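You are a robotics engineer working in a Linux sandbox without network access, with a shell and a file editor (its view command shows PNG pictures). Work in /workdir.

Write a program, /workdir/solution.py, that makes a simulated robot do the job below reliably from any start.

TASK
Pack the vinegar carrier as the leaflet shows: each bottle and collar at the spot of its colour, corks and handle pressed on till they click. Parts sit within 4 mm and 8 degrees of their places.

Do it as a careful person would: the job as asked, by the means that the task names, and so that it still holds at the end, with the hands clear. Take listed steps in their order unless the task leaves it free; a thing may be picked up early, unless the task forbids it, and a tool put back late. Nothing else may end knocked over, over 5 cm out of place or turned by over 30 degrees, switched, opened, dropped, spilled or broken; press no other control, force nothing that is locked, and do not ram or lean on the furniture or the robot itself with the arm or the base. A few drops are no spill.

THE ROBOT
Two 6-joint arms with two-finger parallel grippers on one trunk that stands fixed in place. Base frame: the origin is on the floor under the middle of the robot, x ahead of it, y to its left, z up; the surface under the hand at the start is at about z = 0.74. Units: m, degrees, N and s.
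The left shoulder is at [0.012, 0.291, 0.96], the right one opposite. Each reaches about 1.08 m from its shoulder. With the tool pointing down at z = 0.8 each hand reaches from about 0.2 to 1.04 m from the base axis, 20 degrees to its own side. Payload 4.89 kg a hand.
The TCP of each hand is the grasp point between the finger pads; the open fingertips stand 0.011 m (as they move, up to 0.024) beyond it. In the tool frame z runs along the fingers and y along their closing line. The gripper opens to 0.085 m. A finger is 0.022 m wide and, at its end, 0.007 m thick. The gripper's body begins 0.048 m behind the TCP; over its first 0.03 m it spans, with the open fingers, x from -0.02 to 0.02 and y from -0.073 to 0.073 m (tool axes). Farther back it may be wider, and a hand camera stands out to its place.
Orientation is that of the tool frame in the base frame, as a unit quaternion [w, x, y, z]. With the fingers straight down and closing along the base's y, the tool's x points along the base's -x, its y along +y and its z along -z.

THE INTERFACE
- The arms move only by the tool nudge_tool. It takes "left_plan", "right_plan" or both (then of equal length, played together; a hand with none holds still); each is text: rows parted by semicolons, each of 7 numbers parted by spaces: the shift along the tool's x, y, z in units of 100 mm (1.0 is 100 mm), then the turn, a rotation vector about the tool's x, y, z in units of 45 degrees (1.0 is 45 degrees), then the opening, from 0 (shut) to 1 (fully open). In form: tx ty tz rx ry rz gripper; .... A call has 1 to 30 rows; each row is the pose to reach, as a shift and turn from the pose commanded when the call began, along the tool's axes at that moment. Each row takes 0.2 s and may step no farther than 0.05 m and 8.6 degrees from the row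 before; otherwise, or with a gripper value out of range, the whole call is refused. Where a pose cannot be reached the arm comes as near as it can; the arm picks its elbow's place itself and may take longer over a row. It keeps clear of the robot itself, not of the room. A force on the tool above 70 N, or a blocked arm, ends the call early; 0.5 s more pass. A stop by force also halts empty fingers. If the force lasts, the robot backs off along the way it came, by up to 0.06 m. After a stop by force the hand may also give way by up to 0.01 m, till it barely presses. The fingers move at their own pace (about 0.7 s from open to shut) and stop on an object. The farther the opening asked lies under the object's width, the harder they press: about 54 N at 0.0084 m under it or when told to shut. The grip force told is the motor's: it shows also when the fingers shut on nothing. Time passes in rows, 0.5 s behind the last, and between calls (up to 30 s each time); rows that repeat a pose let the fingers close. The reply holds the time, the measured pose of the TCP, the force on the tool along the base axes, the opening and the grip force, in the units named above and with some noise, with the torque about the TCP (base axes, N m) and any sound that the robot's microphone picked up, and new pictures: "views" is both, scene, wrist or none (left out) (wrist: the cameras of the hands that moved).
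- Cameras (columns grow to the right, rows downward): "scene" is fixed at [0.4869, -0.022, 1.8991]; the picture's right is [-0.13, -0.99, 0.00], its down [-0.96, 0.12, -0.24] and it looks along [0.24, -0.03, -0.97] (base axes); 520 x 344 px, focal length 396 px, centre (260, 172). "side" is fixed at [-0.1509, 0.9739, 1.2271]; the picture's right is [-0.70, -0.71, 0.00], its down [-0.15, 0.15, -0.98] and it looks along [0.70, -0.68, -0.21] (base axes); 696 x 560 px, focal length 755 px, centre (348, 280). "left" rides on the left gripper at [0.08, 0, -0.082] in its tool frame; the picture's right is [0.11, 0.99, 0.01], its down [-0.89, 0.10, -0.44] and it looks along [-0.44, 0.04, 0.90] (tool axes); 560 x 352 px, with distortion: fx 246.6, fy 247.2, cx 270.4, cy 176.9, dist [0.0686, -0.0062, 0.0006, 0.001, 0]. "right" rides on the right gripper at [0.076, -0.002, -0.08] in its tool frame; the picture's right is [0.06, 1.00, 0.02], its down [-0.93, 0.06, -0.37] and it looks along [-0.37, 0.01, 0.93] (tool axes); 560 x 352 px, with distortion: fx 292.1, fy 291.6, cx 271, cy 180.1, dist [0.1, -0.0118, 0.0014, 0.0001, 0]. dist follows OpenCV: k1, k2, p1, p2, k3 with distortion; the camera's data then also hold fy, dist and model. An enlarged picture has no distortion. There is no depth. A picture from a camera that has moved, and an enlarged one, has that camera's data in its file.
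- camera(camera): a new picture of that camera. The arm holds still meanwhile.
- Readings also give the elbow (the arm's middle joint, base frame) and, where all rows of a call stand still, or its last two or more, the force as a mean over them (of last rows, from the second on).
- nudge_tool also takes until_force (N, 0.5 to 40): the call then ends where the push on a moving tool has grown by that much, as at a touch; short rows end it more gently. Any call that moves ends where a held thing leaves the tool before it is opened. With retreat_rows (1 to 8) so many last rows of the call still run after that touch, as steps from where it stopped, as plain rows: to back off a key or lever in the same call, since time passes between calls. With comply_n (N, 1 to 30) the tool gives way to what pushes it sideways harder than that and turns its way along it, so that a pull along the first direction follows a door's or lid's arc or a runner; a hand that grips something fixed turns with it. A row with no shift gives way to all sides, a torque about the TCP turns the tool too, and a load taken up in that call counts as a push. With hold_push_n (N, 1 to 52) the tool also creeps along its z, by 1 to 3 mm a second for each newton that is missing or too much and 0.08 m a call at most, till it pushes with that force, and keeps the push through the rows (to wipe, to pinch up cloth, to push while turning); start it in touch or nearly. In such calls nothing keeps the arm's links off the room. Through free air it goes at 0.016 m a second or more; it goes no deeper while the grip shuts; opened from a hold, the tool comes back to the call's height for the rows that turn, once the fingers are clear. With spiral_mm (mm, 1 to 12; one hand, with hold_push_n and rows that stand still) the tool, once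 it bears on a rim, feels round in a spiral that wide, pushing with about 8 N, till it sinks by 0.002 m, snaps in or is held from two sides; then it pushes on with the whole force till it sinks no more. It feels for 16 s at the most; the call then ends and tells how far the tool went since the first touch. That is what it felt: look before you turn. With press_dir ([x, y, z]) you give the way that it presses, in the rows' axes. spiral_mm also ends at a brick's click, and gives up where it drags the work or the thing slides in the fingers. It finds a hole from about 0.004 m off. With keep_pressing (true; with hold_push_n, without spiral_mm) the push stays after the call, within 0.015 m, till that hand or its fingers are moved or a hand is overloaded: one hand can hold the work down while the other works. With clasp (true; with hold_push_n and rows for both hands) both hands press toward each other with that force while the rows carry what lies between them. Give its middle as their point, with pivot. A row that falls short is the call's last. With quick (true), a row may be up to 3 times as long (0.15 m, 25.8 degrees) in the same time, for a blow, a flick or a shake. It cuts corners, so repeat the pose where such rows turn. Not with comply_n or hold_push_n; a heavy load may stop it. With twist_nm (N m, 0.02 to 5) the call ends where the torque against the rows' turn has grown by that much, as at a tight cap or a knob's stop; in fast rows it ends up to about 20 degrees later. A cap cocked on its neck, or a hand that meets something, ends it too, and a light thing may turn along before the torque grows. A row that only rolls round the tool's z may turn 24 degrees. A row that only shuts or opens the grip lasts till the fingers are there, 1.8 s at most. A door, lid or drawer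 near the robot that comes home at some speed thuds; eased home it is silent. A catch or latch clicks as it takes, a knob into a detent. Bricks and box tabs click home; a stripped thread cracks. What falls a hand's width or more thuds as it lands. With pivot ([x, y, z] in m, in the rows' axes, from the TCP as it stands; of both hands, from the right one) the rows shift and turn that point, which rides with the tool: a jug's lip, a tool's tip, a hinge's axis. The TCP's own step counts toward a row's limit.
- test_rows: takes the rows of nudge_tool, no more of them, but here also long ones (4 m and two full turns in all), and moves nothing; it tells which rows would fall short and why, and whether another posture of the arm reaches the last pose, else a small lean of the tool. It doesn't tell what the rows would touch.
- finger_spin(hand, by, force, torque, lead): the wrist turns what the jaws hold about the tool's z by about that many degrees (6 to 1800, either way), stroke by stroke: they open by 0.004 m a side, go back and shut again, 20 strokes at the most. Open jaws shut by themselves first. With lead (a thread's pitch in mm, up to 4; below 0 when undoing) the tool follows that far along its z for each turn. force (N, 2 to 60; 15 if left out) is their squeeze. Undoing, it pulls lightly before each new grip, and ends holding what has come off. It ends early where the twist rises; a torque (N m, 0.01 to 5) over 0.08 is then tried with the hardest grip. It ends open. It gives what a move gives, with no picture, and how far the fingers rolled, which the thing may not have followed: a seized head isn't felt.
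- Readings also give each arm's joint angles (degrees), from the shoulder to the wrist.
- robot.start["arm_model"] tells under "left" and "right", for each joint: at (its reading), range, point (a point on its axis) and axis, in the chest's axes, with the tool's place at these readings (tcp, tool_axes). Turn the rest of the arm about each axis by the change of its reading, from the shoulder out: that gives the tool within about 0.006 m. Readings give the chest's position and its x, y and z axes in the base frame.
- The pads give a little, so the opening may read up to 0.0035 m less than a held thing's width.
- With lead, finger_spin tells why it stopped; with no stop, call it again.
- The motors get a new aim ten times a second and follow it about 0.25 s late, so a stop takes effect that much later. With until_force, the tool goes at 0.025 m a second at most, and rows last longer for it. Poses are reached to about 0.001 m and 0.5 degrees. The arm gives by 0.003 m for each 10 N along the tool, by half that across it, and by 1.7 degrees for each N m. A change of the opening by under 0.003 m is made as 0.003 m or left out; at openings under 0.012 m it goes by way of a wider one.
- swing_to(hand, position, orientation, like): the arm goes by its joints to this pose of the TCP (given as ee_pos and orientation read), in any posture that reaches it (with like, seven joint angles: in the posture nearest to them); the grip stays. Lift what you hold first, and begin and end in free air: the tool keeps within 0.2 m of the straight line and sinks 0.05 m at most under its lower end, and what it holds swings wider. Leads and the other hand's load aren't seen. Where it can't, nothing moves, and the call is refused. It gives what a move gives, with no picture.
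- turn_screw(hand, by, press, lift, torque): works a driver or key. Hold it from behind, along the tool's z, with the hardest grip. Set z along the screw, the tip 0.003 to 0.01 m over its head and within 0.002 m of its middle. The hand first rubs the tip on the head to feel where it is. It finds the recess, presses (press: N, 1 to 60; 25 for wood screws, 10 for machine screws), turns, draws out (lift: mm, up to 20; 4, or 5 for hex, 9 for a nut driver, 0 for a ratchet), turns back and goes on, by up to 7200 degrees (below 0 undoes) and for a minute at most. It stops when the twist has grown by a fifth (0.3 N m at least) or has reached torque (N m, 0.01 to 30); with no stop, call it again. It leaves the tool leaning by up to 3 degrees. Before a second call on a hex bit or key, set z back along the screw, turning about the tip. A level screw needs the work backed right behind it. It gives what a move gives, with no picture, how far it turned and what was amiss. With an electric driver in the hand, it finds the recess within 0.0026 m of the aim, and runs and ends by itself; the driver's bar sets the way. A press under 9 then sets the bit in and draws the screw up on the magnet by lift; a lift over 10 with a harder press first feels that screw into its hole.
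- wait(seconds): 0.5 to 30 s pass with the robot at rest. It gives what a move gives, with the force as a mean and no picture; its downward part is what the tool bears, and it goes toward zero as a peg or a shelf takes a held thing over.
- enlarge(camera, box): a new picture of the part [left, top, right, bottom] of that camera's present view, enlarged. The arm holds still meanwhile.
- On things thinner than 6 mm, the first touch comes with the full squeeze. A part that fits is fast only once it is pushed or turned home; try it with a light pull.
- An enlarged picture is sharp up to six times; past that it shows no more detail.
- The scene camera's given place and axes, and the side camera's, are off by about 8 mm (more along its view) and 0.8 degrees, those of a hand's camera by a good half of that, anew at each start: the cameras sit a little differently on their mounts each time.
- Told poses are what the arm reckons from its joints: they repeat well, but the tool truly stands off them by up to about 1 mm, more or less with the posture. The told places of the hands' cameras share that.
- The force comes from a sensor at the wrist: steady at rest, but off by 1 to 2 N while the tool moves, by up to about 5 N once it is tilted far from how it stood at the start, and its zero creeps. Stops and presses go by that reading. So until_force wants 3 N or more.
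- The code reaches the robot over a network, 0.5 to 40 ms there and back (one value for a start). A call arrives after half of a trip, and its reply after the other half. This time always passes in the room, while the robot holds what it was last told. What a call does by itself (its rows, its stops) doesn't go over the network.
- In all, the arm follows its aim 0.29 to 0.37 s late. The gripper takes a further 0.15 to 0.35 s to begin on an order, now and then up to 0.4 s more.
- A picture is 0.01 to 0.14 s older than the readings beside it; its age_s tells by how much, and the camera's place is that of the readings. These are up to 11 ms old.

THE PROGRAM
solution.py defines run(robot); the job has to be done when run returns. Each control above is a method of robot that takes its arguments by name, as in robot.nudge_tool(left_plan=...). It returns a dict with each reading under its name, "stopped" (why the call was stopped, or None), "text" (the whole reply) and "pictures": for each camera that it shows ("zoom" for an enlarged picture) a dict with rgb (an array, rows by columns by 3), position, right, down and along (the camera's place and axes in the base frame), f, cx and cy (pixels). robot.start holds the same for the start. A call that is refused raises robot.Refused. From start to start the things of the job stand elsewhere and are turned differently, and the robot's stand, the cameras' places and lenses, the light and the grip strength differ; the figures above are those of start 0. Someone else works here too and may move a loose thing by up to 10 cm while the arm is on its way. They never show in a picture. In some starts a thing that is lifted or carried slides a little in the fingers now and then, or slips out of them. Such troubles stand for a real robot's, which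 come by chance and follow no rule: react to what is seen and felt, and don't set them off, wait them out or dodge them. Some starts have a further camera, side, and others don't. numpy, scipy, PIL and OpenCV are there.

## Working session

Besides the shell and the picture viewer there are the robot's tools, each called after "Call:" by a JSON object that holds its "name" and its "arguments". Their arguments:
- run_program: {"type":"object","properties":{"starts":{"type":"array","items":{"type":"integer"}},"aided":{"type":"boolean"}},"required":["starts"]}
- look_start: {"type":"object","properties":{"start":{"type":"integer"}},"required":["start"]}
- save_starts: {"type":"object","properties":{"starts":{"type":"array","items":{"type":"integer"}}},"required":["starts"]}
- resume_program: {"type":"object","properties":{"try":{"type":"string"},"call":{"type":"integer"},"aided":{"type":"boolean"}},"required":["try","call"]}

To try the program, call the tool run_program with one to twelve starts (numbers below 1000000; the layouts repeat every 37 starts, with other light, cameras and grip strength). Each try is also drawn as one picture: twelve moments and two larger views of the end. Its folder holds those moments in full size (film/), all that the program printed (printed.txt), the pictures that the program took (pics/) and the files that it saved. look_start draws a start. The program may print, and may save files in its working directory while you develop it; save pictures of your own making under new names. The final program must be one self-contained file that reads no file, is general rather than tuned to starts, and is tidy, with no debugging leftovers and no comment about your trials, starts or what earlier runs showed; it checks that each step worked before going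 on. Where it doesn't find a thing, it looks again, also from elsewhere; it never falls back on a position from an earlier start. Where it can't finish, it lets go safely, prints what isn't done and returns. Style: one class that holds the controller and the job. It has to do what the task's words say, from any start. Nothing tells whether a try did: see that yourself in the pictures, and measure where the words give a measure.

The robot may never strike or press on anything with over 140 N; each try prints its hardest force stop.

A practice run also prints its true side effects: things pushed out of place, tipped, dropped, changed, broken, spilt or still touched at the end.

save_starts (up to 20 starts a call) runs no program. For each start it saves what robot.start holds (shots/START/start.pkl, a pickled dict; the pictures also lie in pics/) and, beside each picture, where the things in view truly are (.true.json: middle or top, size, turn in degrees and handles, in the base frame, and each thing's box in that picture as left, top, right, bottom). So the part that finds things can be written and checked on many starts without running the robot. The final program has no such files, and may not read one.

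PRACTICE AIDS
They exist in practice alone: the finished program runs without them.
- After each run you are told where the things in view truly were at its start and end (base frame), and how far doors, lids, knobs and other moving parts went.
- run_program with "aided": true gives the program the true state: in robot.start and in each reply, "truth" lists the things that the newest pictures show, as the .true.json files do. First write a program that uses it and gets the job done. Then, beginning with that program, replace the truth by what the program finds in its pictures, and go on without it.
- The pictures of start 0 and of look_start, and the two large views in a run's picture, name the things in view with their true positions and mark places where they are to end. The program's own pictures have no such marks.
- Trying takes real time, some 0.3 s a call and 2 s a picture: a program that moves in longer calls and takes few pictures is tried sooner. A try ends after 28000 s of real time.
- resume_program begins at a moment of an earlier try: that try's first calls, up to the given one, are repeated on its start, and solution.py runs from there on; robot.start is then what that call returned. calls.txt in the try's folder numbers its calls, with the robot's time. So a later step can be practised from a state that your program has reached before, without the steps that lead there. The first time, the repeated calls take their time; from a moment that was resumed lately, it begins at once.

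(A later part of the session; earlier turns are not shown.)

```bash
cd /workdir && sed -n 1,420p src/e_job.py
```

```text
# ---------------------------------------------------------------- the job

# Where each kind is gripped: its width there, and the height of the fingertips over its foot.
GRIPS = {"carrier": (12 * MM, 170 * MM), "bottle": (25 * MM, 145 * MM), "collar": (33 * MM, 3.5 * MM),
         "cork": (30 * MM, 13 * MM), "handle": (24 * MM, 3.5 * MM)}
GRIP_ROOM = 0.016   # how much wider than a thing the fingers open


class Packer:
    """Drives the robot and does the job. A step that fails raises RuntimeError and is tried again."""

    def __init__(self, robot):
        self.robot, self.now = robot, robot.start
        self.table = 0.74
        self.scene = self.make_camera("scene")
        self.hands = [self.make_hand("left", 1), self.make_hand("right", -1)]
        self.carrier, self.handle = make_thing("carrier"), make_thing("handle")
        self.bottles, self.collars = ([make_thing(kind, colour) for colour in COLOURS]
                                      for kind in ("bottle", "collar"))
        self.corks = [make_thing("cork") for _ in COLOURS]
        for bottle, collar, cork in zip(self.bottles, self.collars, self.corks):
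            bottle.base, collar.base, cork.base = self.carrier, bottle, bottle
        self.handle.base = self.carrier
        self.parts = [*self.bottles, *self.collars, *self.corks, self.handle]
        self.things = [make_thing("leaflet"), self.carrier, *self.bottles, self.handle, make_thing("rack"),
                       *self.collars, *self.corks]
        self.front = self.order = None
        self.on_table = [told_pose(robot.start, hand.name)[:3, 3] for hand in self.hands]
        self.clicks = 0

    def make_camera(self, name):
        return SimpleNamespace(name=name, lens=make_view(self.robot.start["pictures"][name]),
                               mount=np.eye(4), bias=np.zeros(3), calibrated=False)

    def make_hand(self, name, side):
        hand = self.make_camera(name)
        hand.side, hand.foot = side, np.array([0.06, 0.42 * side, 0.96])
        hand.aim, hand.opening = told_pose(self.now, name), FULL_OPENING
        hand.rig = inverse(hand.aim) @ hand.lens.pose
        hand.rest = tool_pose((0.32, 0.04 + 0.46 * side, 1.12), 0)
        hand.held = hand.grip = None
        return hand

    # ------------------------------------------------------------ moving

    def tool(self, hand):
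        return shifted(told_pose(self.now, hand.name), hand.bias)

    def play(self, hand, poses, **options):
        """One call of rows. The commanded pose is reckoned along and drawn toward the readings."""
        steps = [inverse(hand.aim) @ pose for pose in poses]
        rows = [[*(step[:3, 3] * 10), *(turn_of(step) / 45), hand.opening / FULL_OPENING] for step in steps]
        plan = "; ".join(" ".join(f"{value:.5f}" for value in row) for row in rows)
        self.now = self.robot.nudge_tool(**{f"{hand.name}_plan": plan}, **options)
        self.clicks += sum(str(self.now.get("heard")).count(sound) for sound in ("snap", "click"))
        aim, told = poses[-1], self.tool(hand)
        if self.now["stopped"] or "hold_push_n" in options:
            aim = at_height(aim, told[2, 3])
        shift, turn = told[:3, 3] - aim[:3, 3], turn_of(told @ inverse(aim))
        gain = 1 if length(shift) > 0.005 or length(turn) > 2 else 0.25
        hand.aim = shifted(turned_in_place(aim, gain * turn), gain * shift)
        return bool(self.now["stopped"])

    def move(self, hand, *goals, pace=0.04, **options):
        """Moves straight through the goals; tells whether it was stopped on the way."""
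        poses = []
        for goal in goals:
            poses += rows_to(hand, poses[-1] if poses else hand.aim, goal, pace)
        while poses:
            far_round = any(length(turn_of(inverse(hand.aim) @ pose)) > 170 for pose in poses[20:30])
            count = 20 if far_round else 30
            if self.play(hand, poses[:count], **options):
                return True
            poses = poses[count:]
        return False

    def go(self, hand, *goals, pace=0.04):
        if self.move(hand, *goals, pace=pace):
            raise RuntimeError(self.now["stopped"])

    def lower(self, hand, z, force, pace=0.004):
        """Goes down to a height or to a touch; tells how far over that height it ends."""
        self.move(hand, at_height(hand.aim, z), pace=pace, until_force=force)
        return self.tool(hand)[2, 3] - z

    def rise(self, hand):
        if hand.aim[2, 3] < self.table + TRAVEL - 0.01:
            self.go(hand, at_height(hand.aim, self.table + TRAVEL))

    def park(self, hand):
        if apart(hand.aim, hand.rest) > 0.02:
            self.rise(hand)
            self.go(hand, hand.rest)

    def hover(self, hand, tool, height=TRAVEL):
        """Brings the hand over a pose, clear of everything, with the other one out of the way."""
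        for other in self.hands:
            if other is not hand:
                self.park(other)
        self.rise(hand)
        self.go(hand, at_height(tool, self.table + height))

    def set_fingers(self, hand, opening):
        """Tells the opening and the grip force that result."""
        hand.opening = float(np.clip(opening, 0, FULL_OPENING))
        self.play(hand, [hand.aim] * 3)
        return self.now[f"{hand.name}_opening"], self.now[f"{hand.name}_grip_force"]

    # ------------------------------------------------------------ what stands where

    def others(self, *things):
        """The things whose places are known, but for these."""
        return [other for other in self.things if (self.carrier if other.seated else other).known
                and not any(other is thing for thing in things)]

    def obstacles(self, *things, above=-1.0):
        """Points on all things but these."""
        points = np.vstack([apply(other.pose, np.vstack([other.model.edges[::2, :3], other.model.skin]) * other.scale)
                            for other in self.others(*things)] + [[(9, 9, 9)]])
        return points[points[:, 2] > self.table + above]

    def room(self, points, *things, above=-1.0):
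        """Level distance from each point to the nearest thing but these."""
        return cKDTree(self.obstacles(*things, above=above)[:, :2]).query(points[..., :2])[0]

    def over_table(self, points):
        """The table is known to lie between the things on it and the places where it was felt."""
        known = np.array(self.on_table + [thing.pose[:3, 3] for thing in self.others()])
        sides = ConvexHull(known[:, :2]).equations
        return (points[..., :2] @ sides[:, :2].T + sides[:, 2]).max(-1) < 0.04

    def put(self, thing, pose):
        """Notes a thing's pose; what sits on it goes along."""
        for part in self.parts:
            if part.seated and part.base is thing:
                self.put(part, pose @ inverse(thing.pose) @ part.pose)
        thing.pose, thing.known = pose, True

    def place_of(self, part):
        """The pose in which a part is to end."""
        if part.kind == "bottle":
            seat = ((self.order.index(part.colour) - 1) * CELL_PITCH, 0, FLOOR)
        else:
            seat = (0, 0, {"collar": COLLAR_SEAT, "cork": BOTTLE_HEIGHT - CORK_STEM, "handle": POST_TOP}[part.kind])
        return pose_of(apply(part.base.pose, np.array(seat) * part.scale), (0, 0, heading_of(self.carrier.pose)))

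    # ------------------------------------------------------------ looking

    def look(self, camera, points=None):
        """A view from the camera, enlarged around the points if there are any."""
        pose, blinds = shifted(camera.lens.pose, camera.bias), []
        if camera is not self.scene:
            pose = self.tool(camera) @ camera.rig @ camera.mount
            blinds = placed(finger_bodies(self.now[f"{camera.name}_opening"]), self.tool(camera))
            if camera.held:
                camera.held.pose = self.tool(camera) @ camera.grip
        if points is None:
            picture = self.robot.camera(camera=camera.name)["pictures"][camera.name]
        else:
            size = camera.lens.size
            pixels = project(camera.lens, points, pose).clip(0, size)
            half = size / 2 * np.clip(((np.ptp(pixels, axis=0) + 16) / size).max(), 0.2, 0.98)
            middle = ((pixels.min(0) + pixels.max(0)) / 2).clip(half, size - half)
            box = [int(round(value)) for value in (*(middle - half), *(middle + half))]
            picture = self.robot.enlarge(camera=camera.name, box=box)["pictures"]["zoom"]
        return make_view(picture, camera.mount, camera.bias, blinds)

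    def look_at(self, camera, thing, pose, doubt):
        """An enlarged view of the thing; of a packed bottle, only its neck."""
        corners = thing.model.corners
        if thing.kind == "bottle" and thing.done:
            corners = corners[corners[:, 2] > 0.1]
        corners = apply(pose, corners * thing.scale)
        return self.look(camera, np.vstack([corners + offset for offset in disc(doubt, doubt)]))

    def measure(self, camera, thing, doubt, guess=None):
        """Finds the thing within `doubt` of where it is thought to be; tells whether it is there."""
        guess = thing.pose if guess is None else guess
        view = self.look_at(camera, thing, guess, doubt)
        bodies = bodies_of(self.others(thing))
        _, pose = search(view, thing.model, guess, thing.scale, doubt, max(MM, doubt / 10), 300 * doubt, bodies)
        slack = (5, 5, 0, 0, 0, 0 if thing.model.round else 3, 0)
        reaches = (3, 2, 1.2, 0.8, 0.6) if camera.calibrated else (5, 4, 3, 2, 1.5, 1, 0.8)
        result = fit([view], thing.model, pose, thing.scale, slack, bodies, reaches, loose_mount=not camera.calibrated)
        there = result.support > (0.4 if camera is self.scene else 0.5) and result.share > 0.2
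        if there:
            self.put(thing, result.pose)
        return there

    def spot(self, camera, view=None):
        """Looks all over one picture for the things whose places aren't known."""
        view = view or self.look(camera)
        for thing in self.things:
            if thing.known or thing.seated:
                continue
            for guess in sightings(view, thing, np.array([0.8, 0, self.table]), 0.62, bodies_of(self.others()))[:3]:
                if guess.merit > 0.3 and self.confirm(camera, thing, guess):
                    break
        green, yellow = self.bottles[1:]
        if all(bottle.known and not bottle.seated for bottle in (green, yellow)) and green.hue < yellow.hue:
            green.pose, green.hue, yellow.pose, yellow.hue = yellow.pose, yellow.hue, green.pose, green.hue

    def confirm(self, camera, thing, guess):
        pose = guess.pose
        if thing.pose is None and thing.kind in ("leaflet", "rack", "carrier"):
            for other in [thing] + self.parts * (thing is self.carrier):
                other.scale = guess.scale
        elif thing is self.carrier and abs(wrapped(heading_of(pose) - heading_of(thing.pose))) > 90:
            pose = turned_in_place(pose, (0, 0, 180))
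        thing.hue = guess.hue
        return self.measure(camera, thing, 0.015, pose)

    def review(self, hand):
        """Checks in one picture that the loose things under the hand still stand where they did."""
        view = self.look(hand)
        for thing in [self.carrier, *self.parts]:
            if not thing.known or thing.seated or thing is hand.held or apart(thing.pose, hand.aim) > 0.25:
                continue
            bodies = bodies_of(self.others(thing))
            if visible_edges(view, thing.model, thing.pose, thing.scale, bodies).share < 0.7:
                continue
            _, pose = search(view, thing.model, thing.pose, thing.scale, 0.016, 0.002, 2, bodies)
            result = fit([view], thing.model, pose, thing.scale, (5, 5, 0, 0, 0, 0, 0), bodies)
            if result.support < 0.5:
                thing.known = self.measure(hand, thing, 0.02)
            elif apart(result.pose, thing.pose) > 0.004:
                self.put(thing, result.pose)
        if not all(thing.known for thing in [self.carrier, *self.parts]):
            self.spot(hand, view)

    def find(self, thing):
        """Looks for a missing thing: from the scene camera, then from the hands all over the table."""
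        if thing.known:
            return
        for hand in self.hands:
            self.park(hand)
        self.spot(self.scene)
        near = next((other.pose[:3, 3] for other in (thing, self.carrier) if other.pose is not None), (0.7, 0, 0))
        places = sorted(grid((0.55, 0.8), (-0.35, -0.1, 0.15, 0.4)), key=lambda place: length((place - near)[:2]))
        for place, turn in [(near, 0), (near, 120), (near, -120)] + [(place, 0) for place in places]:
            if thing.known:
                return
            hand = self.nearest_hand(place)
            self.hover(hand, self.lookout(hand, place, bearing(place - hand.foot) + turn), TRAVEL + 0.05)
            self.spot(hand)
        if not thing.known:
            raise RuntimeError(f"the {thing.name} is not to be seen")

    def nearest_hand(self, place):
        return min(self.hands, key=lambda hand: length((place - hand.foot)[:2]))

    def lookout(self, hand, place, heading):
        """A pose for looking that the arm can take, as near as may be to the one asked for."""
        out = (place - hand.foot) * (1, 1, 0)
        tool = tool_pose(hand.foot + unit(out) * min(length(out), EASY_REACH + 0.05), heading)
        twist = arm_for(hand, tool).twist
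        return turned_in_place(tool, (0, 0, np.clip(twist, -155, 155) - twist))

    # ------------------------------------------------------------ getting ready

    def feel_table(self, hand):
        """Touches the table at a free place; tells its height."""
        places = grid(np.arange(0.48, 0.8, 0.02), np.arange(-0.3, 0.3, 0.02))
        room = self.room(places).clip(max=0.05) + self.room(places, above=0.04).clip(max=0.13)
        cost = length(places - (0.5, 0.1 * hand.side, 0)) - 10 * room
        for _ in range(3):
            place = places[cost.argmin()]
            hand.opening = 0.0
            self.hover(hand, tool_pose(place, 0))
            self.go(hand, tool_pose(place + (0, 0, self.table + tip_reach(0) + 0.03), 0))
            touched = self.lower(hand, self.table + tip_reach(0) - 0.03, 4, pace=0.0025) > 0.004
            height = self.tool(hand)[2, 3] - tip_reach(0)
            self.rise(hand)
            if touched and height < self.table + 0.02:
                self.on_table.append(place)
                return height
            cost[places[:, 0] < place[0] + 0.05] = np.inf
        raise RuntimeError("the table was not felt")

    def calibrate(self, hand):
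        """Measures the table's height, the camera's mount, the kit's size and the carrier's pose."""
        first = not any(other.calibrated for other in self.hands)
        rise = np.array([0, 0, self.feel_table(hand) - self.table])
        if first:
            self.shift_scene(rise)
        else:
            hand.bias, hand.aim = hand.bias - rise, shifted(hand.aim, -rise)
        hand.opening = FULL_OPENING
        carrier, views = self.carrier, []
        self.hover(hand, self.lookout(hand, carrier.pose[:3, 3], bearing(carrier.pose[:3, 3] - hand.foot)))
        seen = carrier.pose
        if not self.measure(hand, carrier, 0.04):
            carrier.known = False
            raise RuntimeError("the carrier is not where it was seen")
        yaw, stations = heading_of(carrier.pose), []
        for turn, ahead, aside, height in ((90, -0.08, 0, 0), (-90, -0.08, 0, 0), (0, 0.02, 0.06, 0.06),
                                           (180, 0.02, 0.06, 0.02)):
            place = carrier.pose[:3, 3] + ahead * toward(yaw + turn) + aside * toward(yaw + turn + 90)
            stations.append((self.lookout(hand, place, yaw + turn), TRAVEL + height))
        for tool, height in sorted(stations, key=lambda station: arm_for(hand, station[0]).twist):
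            self.hover(hand, tool, height)
            views.append(self.look_at(hand, carrier, carrier.pose, 0.015))
        bodies = bodies_of(self.others(carrier))
        result = fit(views, carrier.model, carrier.pose, carrier.scale, (10, 10, 0, 0, 0, 3, 3 if first else 0.05),
                     bodies, (12, 10, 8, 6, 4, 3, 2, 1.5, 1.2, 1, 0.8), loose_mount=True)
        if result.support < 0.6:
            raise RuntimeError("the views of the carrier do not agree")
        if first:
            self.shift_scene(result.pose[:3, 3] - seen[:3, 3])
        hand.mount, hand.calibrated, carrier.pose = hand.mount @ result.mount, True, result.pose
        for thing in [carrier, *self.parts]:
            thing.scale = result.scale
        self.read_spots(views)

    def shift_scene(self, shift):
        """Corrects the scene camera, and all that it has seen, by what a hand has measured."""
        self.table += shift[2]
        self.scene.bias = self.scene.bias + shift
        for thing in self.others():
            thing.pose = shifted(thing.pose, shift)

    def read_spots(self, views):
        for view in views:
            votes = spot_votes(view, self.carrier, bodies_of(self.others(self.carrier)))
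            ranked = sorted(votes, key=votes.get, reverse=True)
            if ranked and votes[ranked[0]] > max(0.5, votes[ranked[1]] + 0.15):
                self.front, self.order = ranked[0]

    def seek_spots(self):
        """Looks at the carrier's walls from further places until the spots are read."""
        middle, yaw = self.carrier.pose[:3, 3], heading_of(self.carrier.pose)
        for turn in (90, -90, 55, -55, 125, -125):
            if self.order:
                return
            place = middle - 0.14 * toward(yaw + turn)
            hand = self.nearest_hand(place)
            self.hover(hand, self.lookout(hand, place, yaw + turn))
            if self.measure(hand, self.carrier, 0.01):
                self.read_spots([self.look_at(hand, self.carrier, self.carrier.pose, 0.005)])
        if not self.order:
            raise RuntimeError("the coloured spots could not be read")

    # ------------------------------------------------------------ planning

    def grasps(self, thing, hand, lean):
        """Poses of the TCP that grip the thing where it stands."""
        _, tips = np.array(GRIPS[thing.kind]) * thing.scale
        yaw, tools = heading_of(thing.pose), []
        if thing.kind == "carrier":
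            options = [(end * POST_AT * thing.scale, yaw + turn) for end in (-1, 1) for turn in (-90, 90)]
        else:
            options = [(0, yaw + turn) for turn in range(0, 360, 15 if thing.model.round else 180)]
        for along, heading in options:
            tool = tool_pose(apply(thing.pose, (along, 0, tips + 0.011 * np.sin(np.radians(lean)))), heading)
            ways = [bearing(tool[:3, 3] - hand.foot)] if thing.kind == "handle" else []
            for way in [heading, heading + 180, *ways] if lean else [0]:
                tools.append(leaned(tool, way, lean) @ pose_of((0, 0, -tip_reach(0))))
        return tools

    def delivery(self, hand, part, grip):
        """The pose of the TCP that puts the part in its place, the fingers across the carrier; or None."""
        place, tools = self.place_of(part), []
        for turn in (0, 180):
            spin = turn - (heading_of(inverse(grip)) if part.model.round else 0)
            tool = place @ pose_of(turn=(0, 0, spin)) @ inverse(grip)
            if reaches(hand, tool) and reaches(hand, shifted(tool, (0, 0, 0.08))):
                tools.append(tool)
        posts = self.obstacles(part, above=0.197 * part.scale)
        tools = [tool for tool in tools if tilt_of(tool) > 172 or clearance(hand, tool, 0.045, posts) > 0.004]
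        return min(tools, key=lambda tool: abs(arm_for(hand, tool).twist), default=None)

    def choose_grasp(self, thing, hands, deliver):
        """The hand and pose that grip the thing with most room and least lean; or None."""
        opening = GRIPS[thing.kind][0] * thing.scale + GRIP_ROOM
        obstacles = self.obstacles(thing)
        for lean in (0, 8, 16, 24, 32):
            options = []
            for hand in hands:
                for tool in self.grasps(thing, hand, lean):
                    if not (reaches(hand, tool) and reaches(hand, shifted(tool, (0, 0, 0.06)))):
                        continue
                    if deliver and self.delivery(hand, thing, inverse(tool) @ thing.pose) is None:
                        continue
                    gap = clearance(hand, tool, opening, obstacles)
                    if gap > 0.004:
                        cost = abs(arm_for(hand, tool).twist) / 150 + apart(tool, hand.aim) + 0.02 / min(gap, 0.025)
                        options.append((cost, hand, tool))
            if options:
                return min(options, key=lambda option: option[0])[1:]
        return None

    def shared(self, points):
        """Whether both hands reach the points with ease."""
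        return np.all([length((points - hand.foot)[..., :2]) < EASY_REACH for hand in self.hands], axis=0)

    def free_place(self, thing):
        """The nearest pose on the table where the thing has room and both hands reach it."""
        model, offsets = thing.model, disc(0.6, 0.015)
        rim = grid(*(np.linspace(-half, half, int(half / 0.012) + 2) for half in model.half[:2] * thing.scale))
        work = grid((-CELL_PITCH, CELL_PITCH) if thing is self.carrier else (0,), (0,))
        best = (np.inf, None)
        for turn in (0,) if model.round else (0, -12, 12, -24, 24, -50, 50, 90):
            pose = pose_of((*thing.pose[:2, 3], self.table), (0, 0, heading_of(thing.pose) + turn))
            shifts = offsets[self.shared(apply(pose, work) + offsets[:, None] + (0.015, 0, 0)).all(1)]
            shifts = shifts[self.over_table(apply(pose, rim) + shifts[:, None]).all(1)]
            points = apply(pose, rim) + shifts[:, None]
            gap = np.minimum(self.room(points, thing).min(1), self.room(points, thing, above=0.04).min(1) - 0.012)
            cost = length(shifts) + (turn / 90) ** 2 + 150 * (0.05 - gap).clip(min=0) ** 2
            cost[gap < 0.012] = np.inf
            for index in np.argsort(cost):
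                if cost[index] >= best[0]:
                    break
                goal = shifted(pose, shifts[index])
                swept = np.vstack([apply(step, rim) for step in between(thing.pose, goal, 0.015)])
                if thing is not self.carrier or self.room(swept, thing, above=0.04).min() > 0.01:
                    best = (cost[index], goal)
        if best[1] is None:
            raise RuntimeError(f"there is no free place for the {thing.name}")
```

```bash
cd /workdir && sed -n 421,900p src/e_job.py; cat debug_tail.py; cat build.sh lg.sh ed.py
```

```text
        return best[1]

    def bottle_way(self, hand, end):
        """A corner by way of which the held bottle gets to a place around all tall things,
        the way's cost, and the least gap on it."""
        bottle = hand.held
        start, end = (hand.aim @ hand.grip)[:3, 3] * (1, 1, 0), end * (1, 1, 0)
        corners = (start + end) / 2 + disc(0.32, 0.02)
        ways = np.concatenate([np.linspace(start, corners, 25), np.linspace(corners, end, 25)])
        steps = length(np.diff(ways, axis=0))
        gaps = self.room(ways[1:], bottle, above=0.04) - BOTTLE_RADIUS * bottle.scale
        out = length((ways[1:] - hand.foot)[..., :2])
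        limit = max(EASY_REACH, out[0].max())
        strain = 300 * ((out - limit).clip(min=0) + (0.35 - out).clip(min=0))
        costs = (steps * (1 + 30 * np.exp(-gaps / 0.007) + strain)).sum(0)
        best = costs.argmin()
        return corners[best], costs[best], gaps[:, best].min()

    # ------------------------------------------------------------ taking and carrying

    def pick(self, thing, deliver):
        """Takes the thing from the table; tells the hand, or None if no grip suits."""
        hands = [hand for hand in self.hands if hand.calibrated]
        for _ in range(4):
            self.find(thing)
            choice = self.choose_grasp(thing, hands, deliver)
            if choice is None:
                return None
            hand, tool = choice
            hand.opening = GRIPS[thing.kind][0] * thing.scale + GRIP_ROOM
            self.hover(hand, tool)
            thing.known = self.measure(hand, thing, 0.025)
            self.review(hand)
            choice = self.choose_grasp(thing, [hand], deliver) if thing.known else None
            if choice and self.close_in(hand, thing, inverse(choice[1]) @ thing.pose):
                self.grip(hand, thing)
                return hand
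        raise RuntimeError(f"the {thing.name} could not be reached")

    def close_in(self, hand, thing, grip):
        """Brings the open fingers around the thing, with a last look from just over it."""
        top = (2 * thing.model.half[2] - GRIPS[thing.kind][1]) * thing.scale
        seen = thing.pose
        self.hover(hand, seen @ inverse(grip))
        self.go(hand, shifted(seen @ inverse(grip), (0, 0, top + 0.025)))
        if not self.measure(hand, thing, 0.008) or apart(seen, thing.pose) > 0.006:
            self.rise(hand)
            return False
        tool = thing.pose @ inverse(grip)
        self.go(hand, shifted(tool, (0, 0, top + 0.006)))
        if self.lower(hand, tool[2, 3], 6) > 0.002:
            self.rise(hand)
            return False
        return True

    def grip(self, hand, thing):
        """Shuts the fingers on the thing: hard, but only lightly on a thin collar."""
        width = GRIPS[thing.kind][0] * thing.scale
        if thing.kind == "collar":
            for squeeze in (1.6 * MM, 2.4 * MM, 3.2 * MM):
                opening, force = self.set_fingers(hand, width - squeeze)
                if force > 3:
                    break
                self.set_fingers(hand, width + 0.004)
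        else:
            opening, force = self.set_fingers(hand, 0)
        if force < 3 or abs(opening - width) > 0.005:
            self.set_fingers(hand, width + GRIP_ROOM)
            raise RuntimeError(f"the fingers missed the {thing.name}")
        grip = inverse(self.tool(hand)) @ thing.pose
        pinched = apply(inverse(grip), (0, 0, tip_reach(0)))
        if thing.kind != "carrier":
            grip = shifted(grip, (0, -apply(grip, pinched * (0, 0, 1))[1], 0))
        hand.held, hand.grip = thing, grip

    def still_holds(self, hand):
        width = GRIPS[hand.held.kind][0] * hand.held.scale
        return self.now[f"{hand.name}_opening"] > width - 0.006 and self.now[f"{hand.name}_grip_force"] > 1.5

    def check_grip(self, hand):
        """Measures how the held thing sits in the fingers."""
        thing = hand.held
        if not self.still_holds(hand):
            raise RuntimeError(f"the {thing.name} has left the fingers")
        tool = self.tool(hand)
        view = self.look_at(hand, thing, tool @ hand.grip, 0.008)
        result = fit([view], thing.model, tool @ hand.grip, thing.scale, (2, 0.3, 0.3, 0.3, 3, 0, 0),
                     reaches=(4, 3, 2, 1.2, 0.8, 0.6), axes=tool[:3, :3])
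        if result.support < 0.4:
            raise RuntimeError(f"the {thing.name} sits askew in the fingers")
        hand.grip = inverse(tool) @ result.pose

    def carry(self, hand, tool):
        """Carries the held thing to over a pose of the TCP: small things high, tall things low."""
        thing = hand.held
        if thing.kind not in ("bottle", "carrier"):
            self.hover(hand, tool)
            return
        lift, corners = 0.045, []
        if thing.kind == "bottle":
            corner, _, gap = self.bottle_way(hand, (tool @ hand.grip)[:3, 3])
            corners = [shifted(hand.aim, corner - (hand.aim @ hand.grip)[:3, 3])]
            if gap < 0.002:
                lift, corners = PEG_TOP * thing.scale + 0.015, []
        height = hand.aim[2, 3] - (hand.aim @ hand.grip)[2, 3] + self.table + lift
        height = max(height, hand.aim[2, 3])
        self.go(hand, *[at_height(pose, height) for pose in (hand.aim, *corners, tool)], pace=0.025)

    def release(self, hand):
        thing, hand.held = hand.held, None
        thing.pose = self.tool(hand) @ hand.grip
        self.set_fingers(hand, GRIPS[thing.kind][0] * thing.scale + GRIP_ROOM)
        self.rise(hand)

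    def set_down(self, hand):
        """Stands the held thing on a free place that both hands reach."""
        thing = hand.held
        thing.pose = self.tool(hand) @ hand.grip
        place = self.free_place(thing)
        if thing.model.round:
            tool = place @ inverse(hand.grip)
            options = [place @ pose_of(turn=(0, 0, turn - arm_for(hand, tool).twist)) for turn in range(-90, 91, 30)]
            place = max(options, key=lambda pose: clearance(hand, pose @ inverse(hand.grip), 0.05, self.obstacles(thing)))
        tool = place @ inverse(hand.grip)
        self.carry(hand, tool)
        self.go(hand, shifted(tool, (0, 0, 0.035)))
        if self.lower(hand, tool[2, 3] - 0.004, 4) > 0.012:
            self.go(hand, shifted(tool, (0, 0, 0.045)))
            raise RuntimeError(f"something lies under the {thing.name}")
        self.release(hand)
        thing.known = self.measure(hand, thing, 0.015, place)

    def bring_near(self, thing):
        self.find(thing)
        self.free_place(thing)
        hand = self.pick(thing, deliver=False)
        if hand is None:
            raise RuntimeError(f"no grip reaches the {thing.name}")
        self.set_down(hand)

    # ------------------------------------------------------------ packing

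    def line_up(self, hand, part, offset):
        """The pose of the TCP that holds the part off its place by an offset in the carrier's axes."""
        tool = self.delivery(hand, part, hand.grip)
        if tool is None:
            raise RuntimeError(f"this grip does not get the {part.name} to its place")
        return shifted(tool, self.carrier.pose[:3, :3] @ offset)

    def locate(self, hand, thing):
        """Measures the carrier, or a bottle in it, anew."""
        if not self.measure(hand, thing, 0.008):
            self.carrier.known = False
            self.spot(hand)
            raise RuntimeError(f"the {thing.name} is not where it was")

    def enter_bottle(self, hand, bottle):
        """Brings the bottle in over a long wall, between the posts."""
        inward = -0.003 * (self.order.index(bottle.colour) - 1)
        over = (WALL - FLOOR) * bottle.scale + 0.012
        doors = [np.array([inward, side * 0.075 * bottle.scale, over]) for side in (-1, 1)]
        door = min(doors, key=lambda offset: self.bottle_way(hand, apply(self.place_of(bottle), offset))[1])
        self.carry(hand, self.line_up(hand, bottle, door))
        door[2] = max(over, hand.aim[2, 3] - self.line_up(hand, bottle, (0, 0, 0))[2, 3])
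        self.go(hand, self.line_up(hand, bottle, door))
        self.check_grip(hand)
        self.locate(hand, self.carrier)
        way = [self.line_up(hand, bottle, offset)
               for offset in (door, door * (1, 0, 1), (inward, 0, over), (0, 0, over - 0.004))]
        self.go(hand, *way, pace=0.015)
        return way

    def enter_neck(self, hand, part):
        """Brings a collar or a cork to just over its bottle's mouth."""
        mouth = (BOTTLE_HEIGHT - COLLAR_SEAT if part.kind == "collar" else CORK_STEM) * part.scale
        self.carry(hand, self.line_up(hand, part, (0, 0, 0)))
        self.check_grip(hand)
        self.locate(hand, part.base)
        self.go(hand, self.line_up(hand, part, (0, 0, mouth + 0.035)))
        self.locate(hand, part.base)
        self.check_grip(hand)
        way = [hand.aim, self.line_up(hand, part, (0, 0, mouth + 0.004))]
        self.go(hand, way[1], pace=0.015)
        if self.lower(hand, hand.aim[2, 3] - 0.01, 4, pace=0.0012) > 0.002:
            self.rise(hand)
            raise RuntimeError(f"the {part.name} met the bottle's rim")
        return way

    def enter_handle(self, hand, handle):
        """Brings the handle to just over the pegs, after a look at them from beside it."""
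        self.carry(hand, self.line_up(hand, handle, (0, 0.06, 0)))
        self.locate(hand, self.carrier)
        self.check_grip(hand)
        over = self.line_up(hand, handle, (0, 0, (PEG_TOP - POST_TOP) * handle.scale + 0.005))
        way = [at_height(over, hand.aim[2, 3]), over]
        self.go(hand, *way, pace=0.02)
        return way

    def seat(self, hand, part):
        """Puts the held part in its place and lets go."""
        enter = {"bottle": self.enter_bottle, "handle": self.enter_handle}.get(part.kind, self.enter_neck)
        way = enter(hand, part)
        home = self.line_up(hand, part, (0, 0, 0))[2, 3]
        self.clicks = 0
        short = self.lower(hand, home - 0.003, {"bottle": 5, "collar": 4}.get(part.kind, 10), pace=0.003) - 0.003
        if short > 0.006:
            self.go(hand, *way[::-1], pace=0.015)
            raise RuntimeError(f"the {part.name} stopped {short / MM:.0f} mm over its place")
        self.release(hand)
        part.pose, part.seated = self.place_of(part), True
        within = inverse(self.carrier.pose) @ part.pose
        self.carrier.model.cargo = self.carrier.model.cargo + placed(part.model.solids, pose_of(within[:3, 3] / part.scale))

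    def press(self, part):
        """Presses a cork or the handle with the shut fingertips until it clicks."""
        top = 2 * part.model.half[2] * part.scale
        grip = inverse(tool_pose((0, 0, top + tip_reach(0)), 0))
        hands = [hand for hand in self.hands if self.delivery(hand, part, grip) is not None]
        if not hands:
            raise RuntimeError(f"the {part.name} is out of reach")
        hand = min(hands, key=lambda hand: apart(hand.aim, part.pose))
        hand.opening = 0.0
        self.hover(hand, self.delivery(hand, part, grip))
        for along in (0, 0) if part.kind == "cork" else (0, -0.075, 0.075):
            tool = self.delivery(hand, part, grip) @ pose_of((along * part.scale, 0, 0))
            self.go(hand, shifted(tool, (0, 0, 0.012)))
            if self.lower(hand, tool[2, 3] - 0.008, 5) < 0.004:
                self.rise(hand)
                raise RuntimeError(f"the {part.name} was not felt in its place")
            self.play(hand, [hand.aim] * 8, hold_push_n=52)
            self.go(hand, shifted(tool, (0, 0, 0.012)))
            if self.clicks:
                break
        self.rise(hand)
        if not self.clicks:
            raise RuntimeError(f"the {part.name} did not click")

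    def pack(self, part):
        hand = next((hand for hand in self.hands if hand.held), None)
        if not part.seated:
            if hand is None:
                self.find(self.carrier)
                hand = self.pick(part, deliver=True)
            if hand is None:
                self.bring_near(part)
                hand = self.pick(part, deliver=True)
            if hand is None:
                raise RuntimeError(f"no grip gets the {part.name} to its place")
            self.seat(hand, part)
            if not self.measure(hand, part, 0.005) or apart(part.pose, self.place_of(part)) > 0.004:
                print(f"{part.name} not seen in place")
        if part.kind in ("cork", "handle") and not self.clicks:
            self.press(part)
        part.done = True

    def recover(self, give_up):
        """After a failed step: notes a lost load, and sets down one that won't go in."""
        for hand in self.hands:
            if hand.held:
                self.set_fingers(hand, hand.opening)
                if not self.still_holds(hand):
                    hand.held.known = False
                    self.release(hand)
                elif give_up or not self.carrier.known:
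                    self.set_down(hand)

    def persist(self, step, *arguments):
        for attempt in range(6):
            try:
                if attempt:
                    self.recover(give_up=attempt == 3)
                return step(*arguments)
            except RuntimeError as trouble:
                print(f"Trying again: {trouble}")
        raise RuntimeError("a step keeps failing")

    def prepare(self):
        self.find(self.carrier)
        first = self.nearest_hand(self.carrier.pose[:3, 3])
        if not first.calibrated:
            self.calibrate(first)
        for part in self.parts:
            self.find(part)
        if not self.shared(apply(self.carrier.pose, grid((-CELL_PITCH, CELL_PITCH), (0,)))).all():
            self.bring_near(self.carrier)
            self.find(self.carrier)
        for hand in self.hands:
            if not hand.calibrated:
                self.calibrate(hand)
        self.seek_spots()

    def run(self):
        try:
            self.persist(self.prepare)
            bottles = sorted(self.bottles, key=lambda bottle: apart(bottle.pose, self.carrier.pose))
            for part in bottles + self.parts[3:]:
                self.persist(self.pack, part)
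        except (RuntimeError, self.robot.Refused) as trouble:
            print(f"Stopping: {trouble}")
        try:
            self.recover(give_up=True)
            for hand in self.hands:
                self.park(hand)
        except (RuntimeError, self.robot.Refused) as trouble:
            print(f"The hands are not clear: {trouble}")
        left = [part.name for part in self.parts if not part.done]
        print(f"Not done: {', '.join(left)}." if left else "The carrier is packed.")


def run(robot):
    Packer(robot).run()


# ======================= development only
import pickle, time, traceback
np.set_printoptions(precision=1, suppress=True, linewidth=200)
_fit = fit
_last = {}
def fit(views, *a, **k):
    r = _fit(views, *a, **k); _last.update(r=r, views=views, args=a); return r
_make_view = make_view
def make_view(picture, *a, **k):
    v = _make_view(picture, *a, **k); v.picture = picture; return v
_N = {'red bottle': 'rasp', 'green bottle': 'tarr', 'yellow bottle': 'honey', 'red collar': 'red neck', 'green collar': 'green neck', 'yellow collar': 'yellow neck'}
class Debug(Packer):
    def __init__(s, robot):
        s.f = open('log.txt', 'w'); s.moves = []; s.views = []; s.n = 0; s.calls = 0; s.truth = []
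        for name in ('camera', 'enlarge', 'nudge_tool'):
            def wrap(fn):
                def g(**k):
                    r = fn(**k); s.calls += 1
                    if r.get('pictures') and r.get('truth') is not None: s.truth = r['truth']
                    return r
                return g
            setattr(robot, name, wrap(getattr(robot, name)))
        super().__init__(robot)
    def log(s, *a):
        print('%3d %5.1f' % (s.calls, s.now['clock']), *a, file=s.f, flush=True)
    def err(s, t, pose):
        T = [x for x in s.truth if _N.get(t.name, t.name) in x['name']]
        if not T: return ''
        c = apply(pose, t.model.middle * t.scale); x = min(T, key=lambda x: length(c - x['centre']))
        return 'err %s tilt %s' % ((c - x['centre']) * 1000, x.get('tilt')) + ('' if t.model.round else ' yaw %.1f' % wrapped(heading_of(pose) - x['yaw'], 180))
    def draw(s, tag):
        r = _last['r']
        for k, v in enumerate(_last['views']):
            im = (v.rgb * 1.3).clip(0, 255).astype(np.uint8).copy()
            if len(r.shown) == len(_last['views']):
                e = r.shown[k]; ok = e.clear * (np.abs(e.off) < np.maximum(0.0006 * e.density, 1)) > 0.5
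                for p, o in zip(e.pixels, ok): cv2.circle(im, (int(p[0] * 16), int(p[1] * 16)), 20, (0, 255, 255) if o else (255, 0, 255), -1, cv2.LINE_AA, 4)
            cv2.imwrite('m%03d_%s%s.jpg' % (s.calls, tag.replace(' ', '_'), k or ''), im[..., ::-1])
    def look(s, camera, points=None):
        v = super().look(camera, points)
        p = dict(v.picture); p['rgb'] = cv2.imencode('.png', np.asarray(p['rgb']))[1]
        s.views.append(dict(call=s.calls, cam=camera.name, pic=p, mount=camera.mount, bias=camera.bias, truth=s.truth, table=s.table,
                            tool=None if camera is s.scene else s.tool(camera), opening=s.now.get(camera.name + '_opening'), grip=getattr(camera, 'grip', None),
                            things=[(t.name, t.pose, t.scale, t.known, t.seated) for t in s.things]))
        return v
    def play(s, hand, poses, **o):
        before = hand.aim; r = super().play(hand, poses, **o); n = s.now; h = hand.name
        s.moves.append(dict(call=s.calls, hand=h, step=inverse(before) @ poses[-1], told=s.tool(hand), goal=poses[-1], rows=len(poses), stopped=n['stopped'], o=o, held=hand.held and hand.held.kind, force=n[h + '_wrist_force']))
        t = s.tool(hand)
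        s.log('  move', h[0], len(poses), t[:3, 3] * 1000, 'off', (t - poses[-1])[:3, 3] * 1000, turn_of(t @ inverse(poses[-1])), 'F', n[h + '_wrist_force'], 'op %.1f/%.1f g %.0f' % (n[h + '_opening'] * 1000, hand.opening * 1000, n[h + '_grip_force']), o or '', n.get('heard') or '',
              (n['stopped'] or '')[:150].replace('the force on the tool changed by as much as was asked', 'touch').split('; the comm')[0], 'REACH' if 'reach' in n['text'] else '')
        return r
    def measure(s, camera, thing, doubt, guess=None):
        g = thing.pose if guess is None else guess
        ok = super().measure(camera, thing, doubt, guess); r = _last['r']
        s.log('measure', camera.name, thing.name, ok, 'sup %.2f sh %.2f' % (r.support, r.share), r.pose[:3, 3] * 1000, 'd', (r.pose - g)[:2, 3] * 1000, s.err(thing, r.pose)); s.draw(thing.name)
        return ok
    def check_grip(s, hand):
        g = hand.grip; _last.clear()
        try: return super().check_grip(hand)
        finally:
            if _last:
                r = _last['r']; t = hand.held; m = t.model.middle * t.scale; G = inverse(s.tool(hand)) @ r.pose
                s.log('grip', t.name, 'sup %.2f sh %.2f' % (r.support, r.share), apply(G, m) * 1000, 'd', (apply(G, m) - apply(g, m)) * 1000, turn_of(G @ inverse(g)), s.err(t, r.pose)); s.draw('held ' + t.name)
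    def calibrate(s, hand):
        try: super().calibrate(hand)
        finally:
            r = _last['r']; s.draw('calib')
            s.log('calib', hand.name, 'sup %.2f' % r.support, 'scale %.4f' % r.scale, r.mount[:3, 3] * 1000, turn_of(r.mount), 'table %.4f' % s.table, hand.bias * 1000, s.scene.bias * 1000, s.front, s.order, s.err(s.carrier, r.pose))
    def pack(s, part):
        s.log('== pack', part.name)
        try: super().pack(part)
        except RuntimeError as e: s.log('!! ', e); raise
    def bring_near(s, thing):
        s.log('== bring', thing.name); print('bring', thing.name); super().bring_near(thing)
def run(robot):
    d = Debug(robot)
    try: d.run()
    except Exception: traceback.print_exc()
    print('calls', d.calls, 'clock', d.now['clock'], 'cpu %.0f' % time.process_time())
    pickle.dump(dict(moves=d.moves, views=d.views), open('log.pkl', 'wb'))
#!/bin/sh
cd /workdir
cat src/*.py > final.py
if [ "$1" = final ]; then cp final.py solution.py; else cat final.py debug_tail.py > solution.py; fi
python3 -c "import solution"
#!/bin/sh
# lg.sh run from to
awk -v a=$2 -v b=$3 '$1>=a && $1<=b' /workdir/runs/$1/log.txt | sed 's/ off \[[^]]*\] \[[^]]*\]//; s/stopped in row/row/; s/(left hand)//; s/(right hand)//; s/until_force/uf/; s/\[ */[/g; s/,//g' | tr -s ' ' | cut -d' ' -f1,3- | cut -c1-170
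def sub(path, *pairs):
    s=open(path).read()
    for a,b in zip(pairs[::2],pairs[1::2]):
        if s.count(a)!=1: print('!!! count',s.count(a),repr(a[:70]))
        s=s.replace(a,b)
    open(path,'w').write(s)
def cut(path, start, end, new):
    s=open(path).read(); a=s.index(start); b=s.index(end,a+1) if end else len(s)
    open(path,'w').write(s[:a]+new+s[b:])
```

View /workdir/start0/pics/000_side.png

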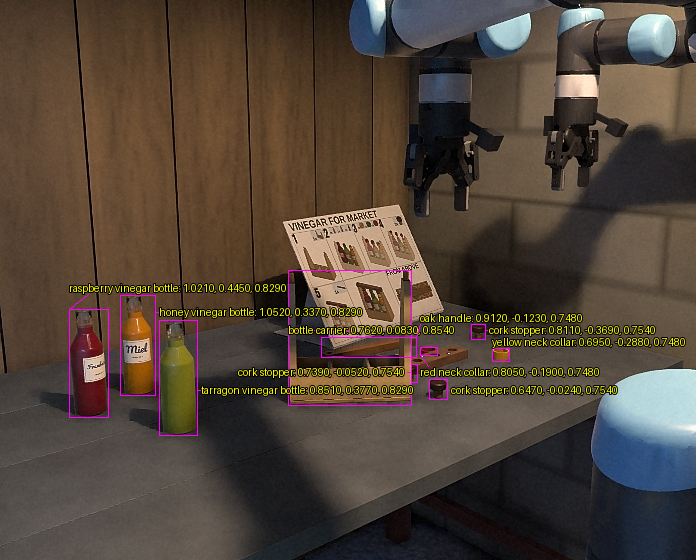

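```bash
cd /workdir && ls runs runs/010_start0 runs/010_start0/film | head -120 | tr '\n' ' '; cat runs/010_start0/printed.txt; cat t5.py; cat data.py; cat sheet.py
```

```text
runs: 002_start0 003_start8 004_start16 005_start16 006_start16 007_start16 008_start0 008_start1 008_start10 008_start13 008_start14 008_start17 008_start3 008_start4 008_start6 008_start7 009_start0 009_start16 009_start4 010_start0 010_start16 010_start4  runs/010_start0: calls.txt film film.png log.pkl log.txt m004_leaflet.jpg m005_carrier.jpg m006_red_bottle.jpg m007_green_bottle.jpg m008_yellow_bottle.jpg m009_handle.jpg m010_rack.jpg m011_red_collar.jpg m012_green_collar.jpg m013_yellow_collar.jpg m014_cork.jpg m015_cork.jpg m016_cork.jpg m022_carrier.jpg m030_calib.jpg m030_calib1.jpg m030_calib2.jpg m030_calib3.jpg m033_carrier.jpg m037_carrier.jpg m046_carrier.jpg m053_carrier.jpg m061_calib.jpg m061_calib1.jpg m061_calib2.jpg m061_calib3.jpg m064_green_bottle.jpg m068_green_bottle.jpg m074_held_green_bottle.jpg m075_carrier.jpg m080_green_bottle.jpg m082_yellow_bottle.jpg m086_yellow_bottle.jpg m094_held_yellow_bottle.jpg m095_carrier.jpg m100_yellow_bottle.jpg m102_red_bottle.jpg m106_red_bottle.jpg m113_held_red_bottle.jpg m114_carrier.jpg m119_red_bottle.jpg m122_red_collar.jpg m126_red_collar.jpg m132_held_red_collar.jpg m133_red_bottle.jpg m135_red_bottle.jpg m136_held_red_collar.jpg m142_red_collar.jpg m144_green_collar.jpg m148_green_collar.jpg m154_held_green_collar.jpg m155_green_bottle.jpg m157_green_bottle.jpg m158_held_green_collar.jpg m164_green_collar.jpg m166_yellow_collar.jpg m170_yellow_collar.jpg m176_held_yellow_collar.jpg m177_yellow_bottle.jpg m179_yellow_bottle.jpg m180_held_yellow_collar.jpg m186_yellow_collar.jpg m188_cork.jpg m190_cork.jpg m193_cork.jpg m199_held_cork.jpg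 m200_red_bottle.jpg m202_red_bottle.jpg m203_held_cork.jpg m209_cork.jpg m218_cork.jpg m222_cork.jpg m228_held_cork.jpg m229_green_bottle.jpg m231_green_bottle.jpg m232_held_cork.jpg m238_cork.jpg m247_cork.jpg m251_cork.jpg m257_held_cork.jpg m258_yellow_bottle.jpg m260_yellow_bottle.jpg m261_held_cork.jpg m267_cork.jpg m276_handle.jpg m280_handle.jpg m286_carrier.jpg m287_held_handle.jpg m292_handle.jpg pics bring carrier
The carrier is packed.
calls 300 clock 419.8 cpu 15
exec(open('src/a_shapes.py').read()+open('src/b_vision.py').read()+open('src/c_find.py').read())
from data import *; from dbg import *; import time,sys
np.set_printoptions(precision=2,suppress=True,linewidth=200)
NAMES={'red bottle':'rasp','green bottle':'tarr','yellow bottle':'honey','red collar':'red neck','green collar':'green neck','yellow collar':'yellow neck'}
ims=[]
for s in ([int(a) for a in sys.argv[1:]] or STARTS):
    d=load(s)
    wide=make_view(d['log'][0]['pic'],np.eye(4)); tiles=[make_view(e['pic'],np.eye(4)) for e in d['log'] if e['tag']=='tile']
    things=[make_thing(k) for k in('leaflet','carrier')]+[make_thing('bottle',c) for c in COLOURS]+[make_thing(k) for k in('handle','rack')]+[make_thing('collar',c) for c in COLOURS]+[make_thing('cork') for c in COLOURS]
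    out=[];shown=[];t0=time.time(); bias=np.zeros(2)
    for t in things:
        st=0.004+t.model.radius/20
        places=grid(np.arange(.35,1.25,st),np.arange(-.6,.65,st))+(0,0,.74)
        B=bodies_of([u for u in things if u.pose is not None])
        R=sightings(wide,t,np.array([.8,0,.74]),.65,B)
        R.sort(key=lambda r:-r.merit)
        if not R: out.append(t.name+' NONE'); continue
        r=R[0]; t.pose=r.pose; t.scale=r.scale
        tr=d['get'](NAMES.get(t.name,t.name))
        if t.kind=='carrier':
            bias=r.pose[:2,3]-tr[0]['centre'][:2]
            for u in things[2:]: u.scale=r.scale
        err=lambda r:min([length(r.pose[:2,3]-bias-x['centre'][:2]) for x in tr],default=length(r.pose[:2,3]-R[0].pose[:2,3]))
        f=[x.merit for x in R if err(x)>0.015]
        out.append('%s %.0f p%.1f m%.2f/%.2f'%(t.name[0]+t.kind[:3],err(r)*1000,r.paint,r.merit,max(f,default=0)))
        shown.append(match_edges(wide,visible_edges(wide,t.model,t.pose,t.scale),0.001))
    print(s,'%.1fs'%(time.time()-t0),'|'.join(out).replace('0.','.'))
    ims.append(draw(wide,shown))
sheet(ims,3,520,'v/a.png')
import pickle,glob,cv2,numpy as np
STARTS=[0,1,3,4,6,7,10,13,14,17]
def load(s):
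    d=pickle.load(open(f'runs/008_start{s}/log.pkl','rb'))
    for e in d['log']: e['pic']['rgb']=cv2.imdecode(e['pic']['rgb'],1)
    d['get']=lambda n:[t for t in d['truth'] if n in t['name']]
    c=d['get']('carrier')[0]; d['z0']=c['foot_top_z'][0]
    d['s']=(c['size'][2]+c['size'][0]+d['get']('handle')[0]['size'][0]+d['get']('rasp')[0]['size'][2])/(.221+.205+.217+.172)
    return d
def sheet(ims,cols,w,out):
    ims=[cv2.resize(im,(w,int(im.shape[0]*w/im.shape[1])),interpolation=cv2.INTER_AREA) for im in ims]
    rows=[]
    for i in range(0,len(ims),cols):
        g=ims[i:i+cols]; h=max(a.shape[0] for a in g); r=np.zeros((h,w*cols,3),np.uint8)
        for k,a in enumerate(g): r[:a.shape[0],k*w:(k+1)*w]=a if a.ndim==3 else a[...,None]
        rows.append(r)
    cv2.imwrite(out,np.vstack(rows)[...,::-1])
import sys,glob,numpy as np,cv2
# sheet.py out cols width files...
out,cols,w=sys.argv[1],int(sys.argv[2]),int(sys.argv[3]); fs=sys.argv[4:]
ims=[]
for f in fs:
    im=cv2.imread(f); im=cv2.resize(im,(w,int(im.shape[0]*w/im.shape[1])),interpolation=cv2.INTER_AREA if w<im.shape[1] else cv2.INTER_CUBIC)
    cv2.putText(im,f.split('/')[-1][:-4],(3,14),0,0.5,(0,255,255),1); ims.append(im)
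rows=[]
for i in range(0,len(ims),cols):
    g=ims[i:i+cols]; h=max(a.shape[0] for a in g); r=np.zeros((h,w*cols,3),np.uint8)
    for k,a in enumerate(g): r[:a.shape[0],k*w:(k+1)*w]=a
    rows.append(r)
cv2.imwrite(out,np.vstack(rows))
```

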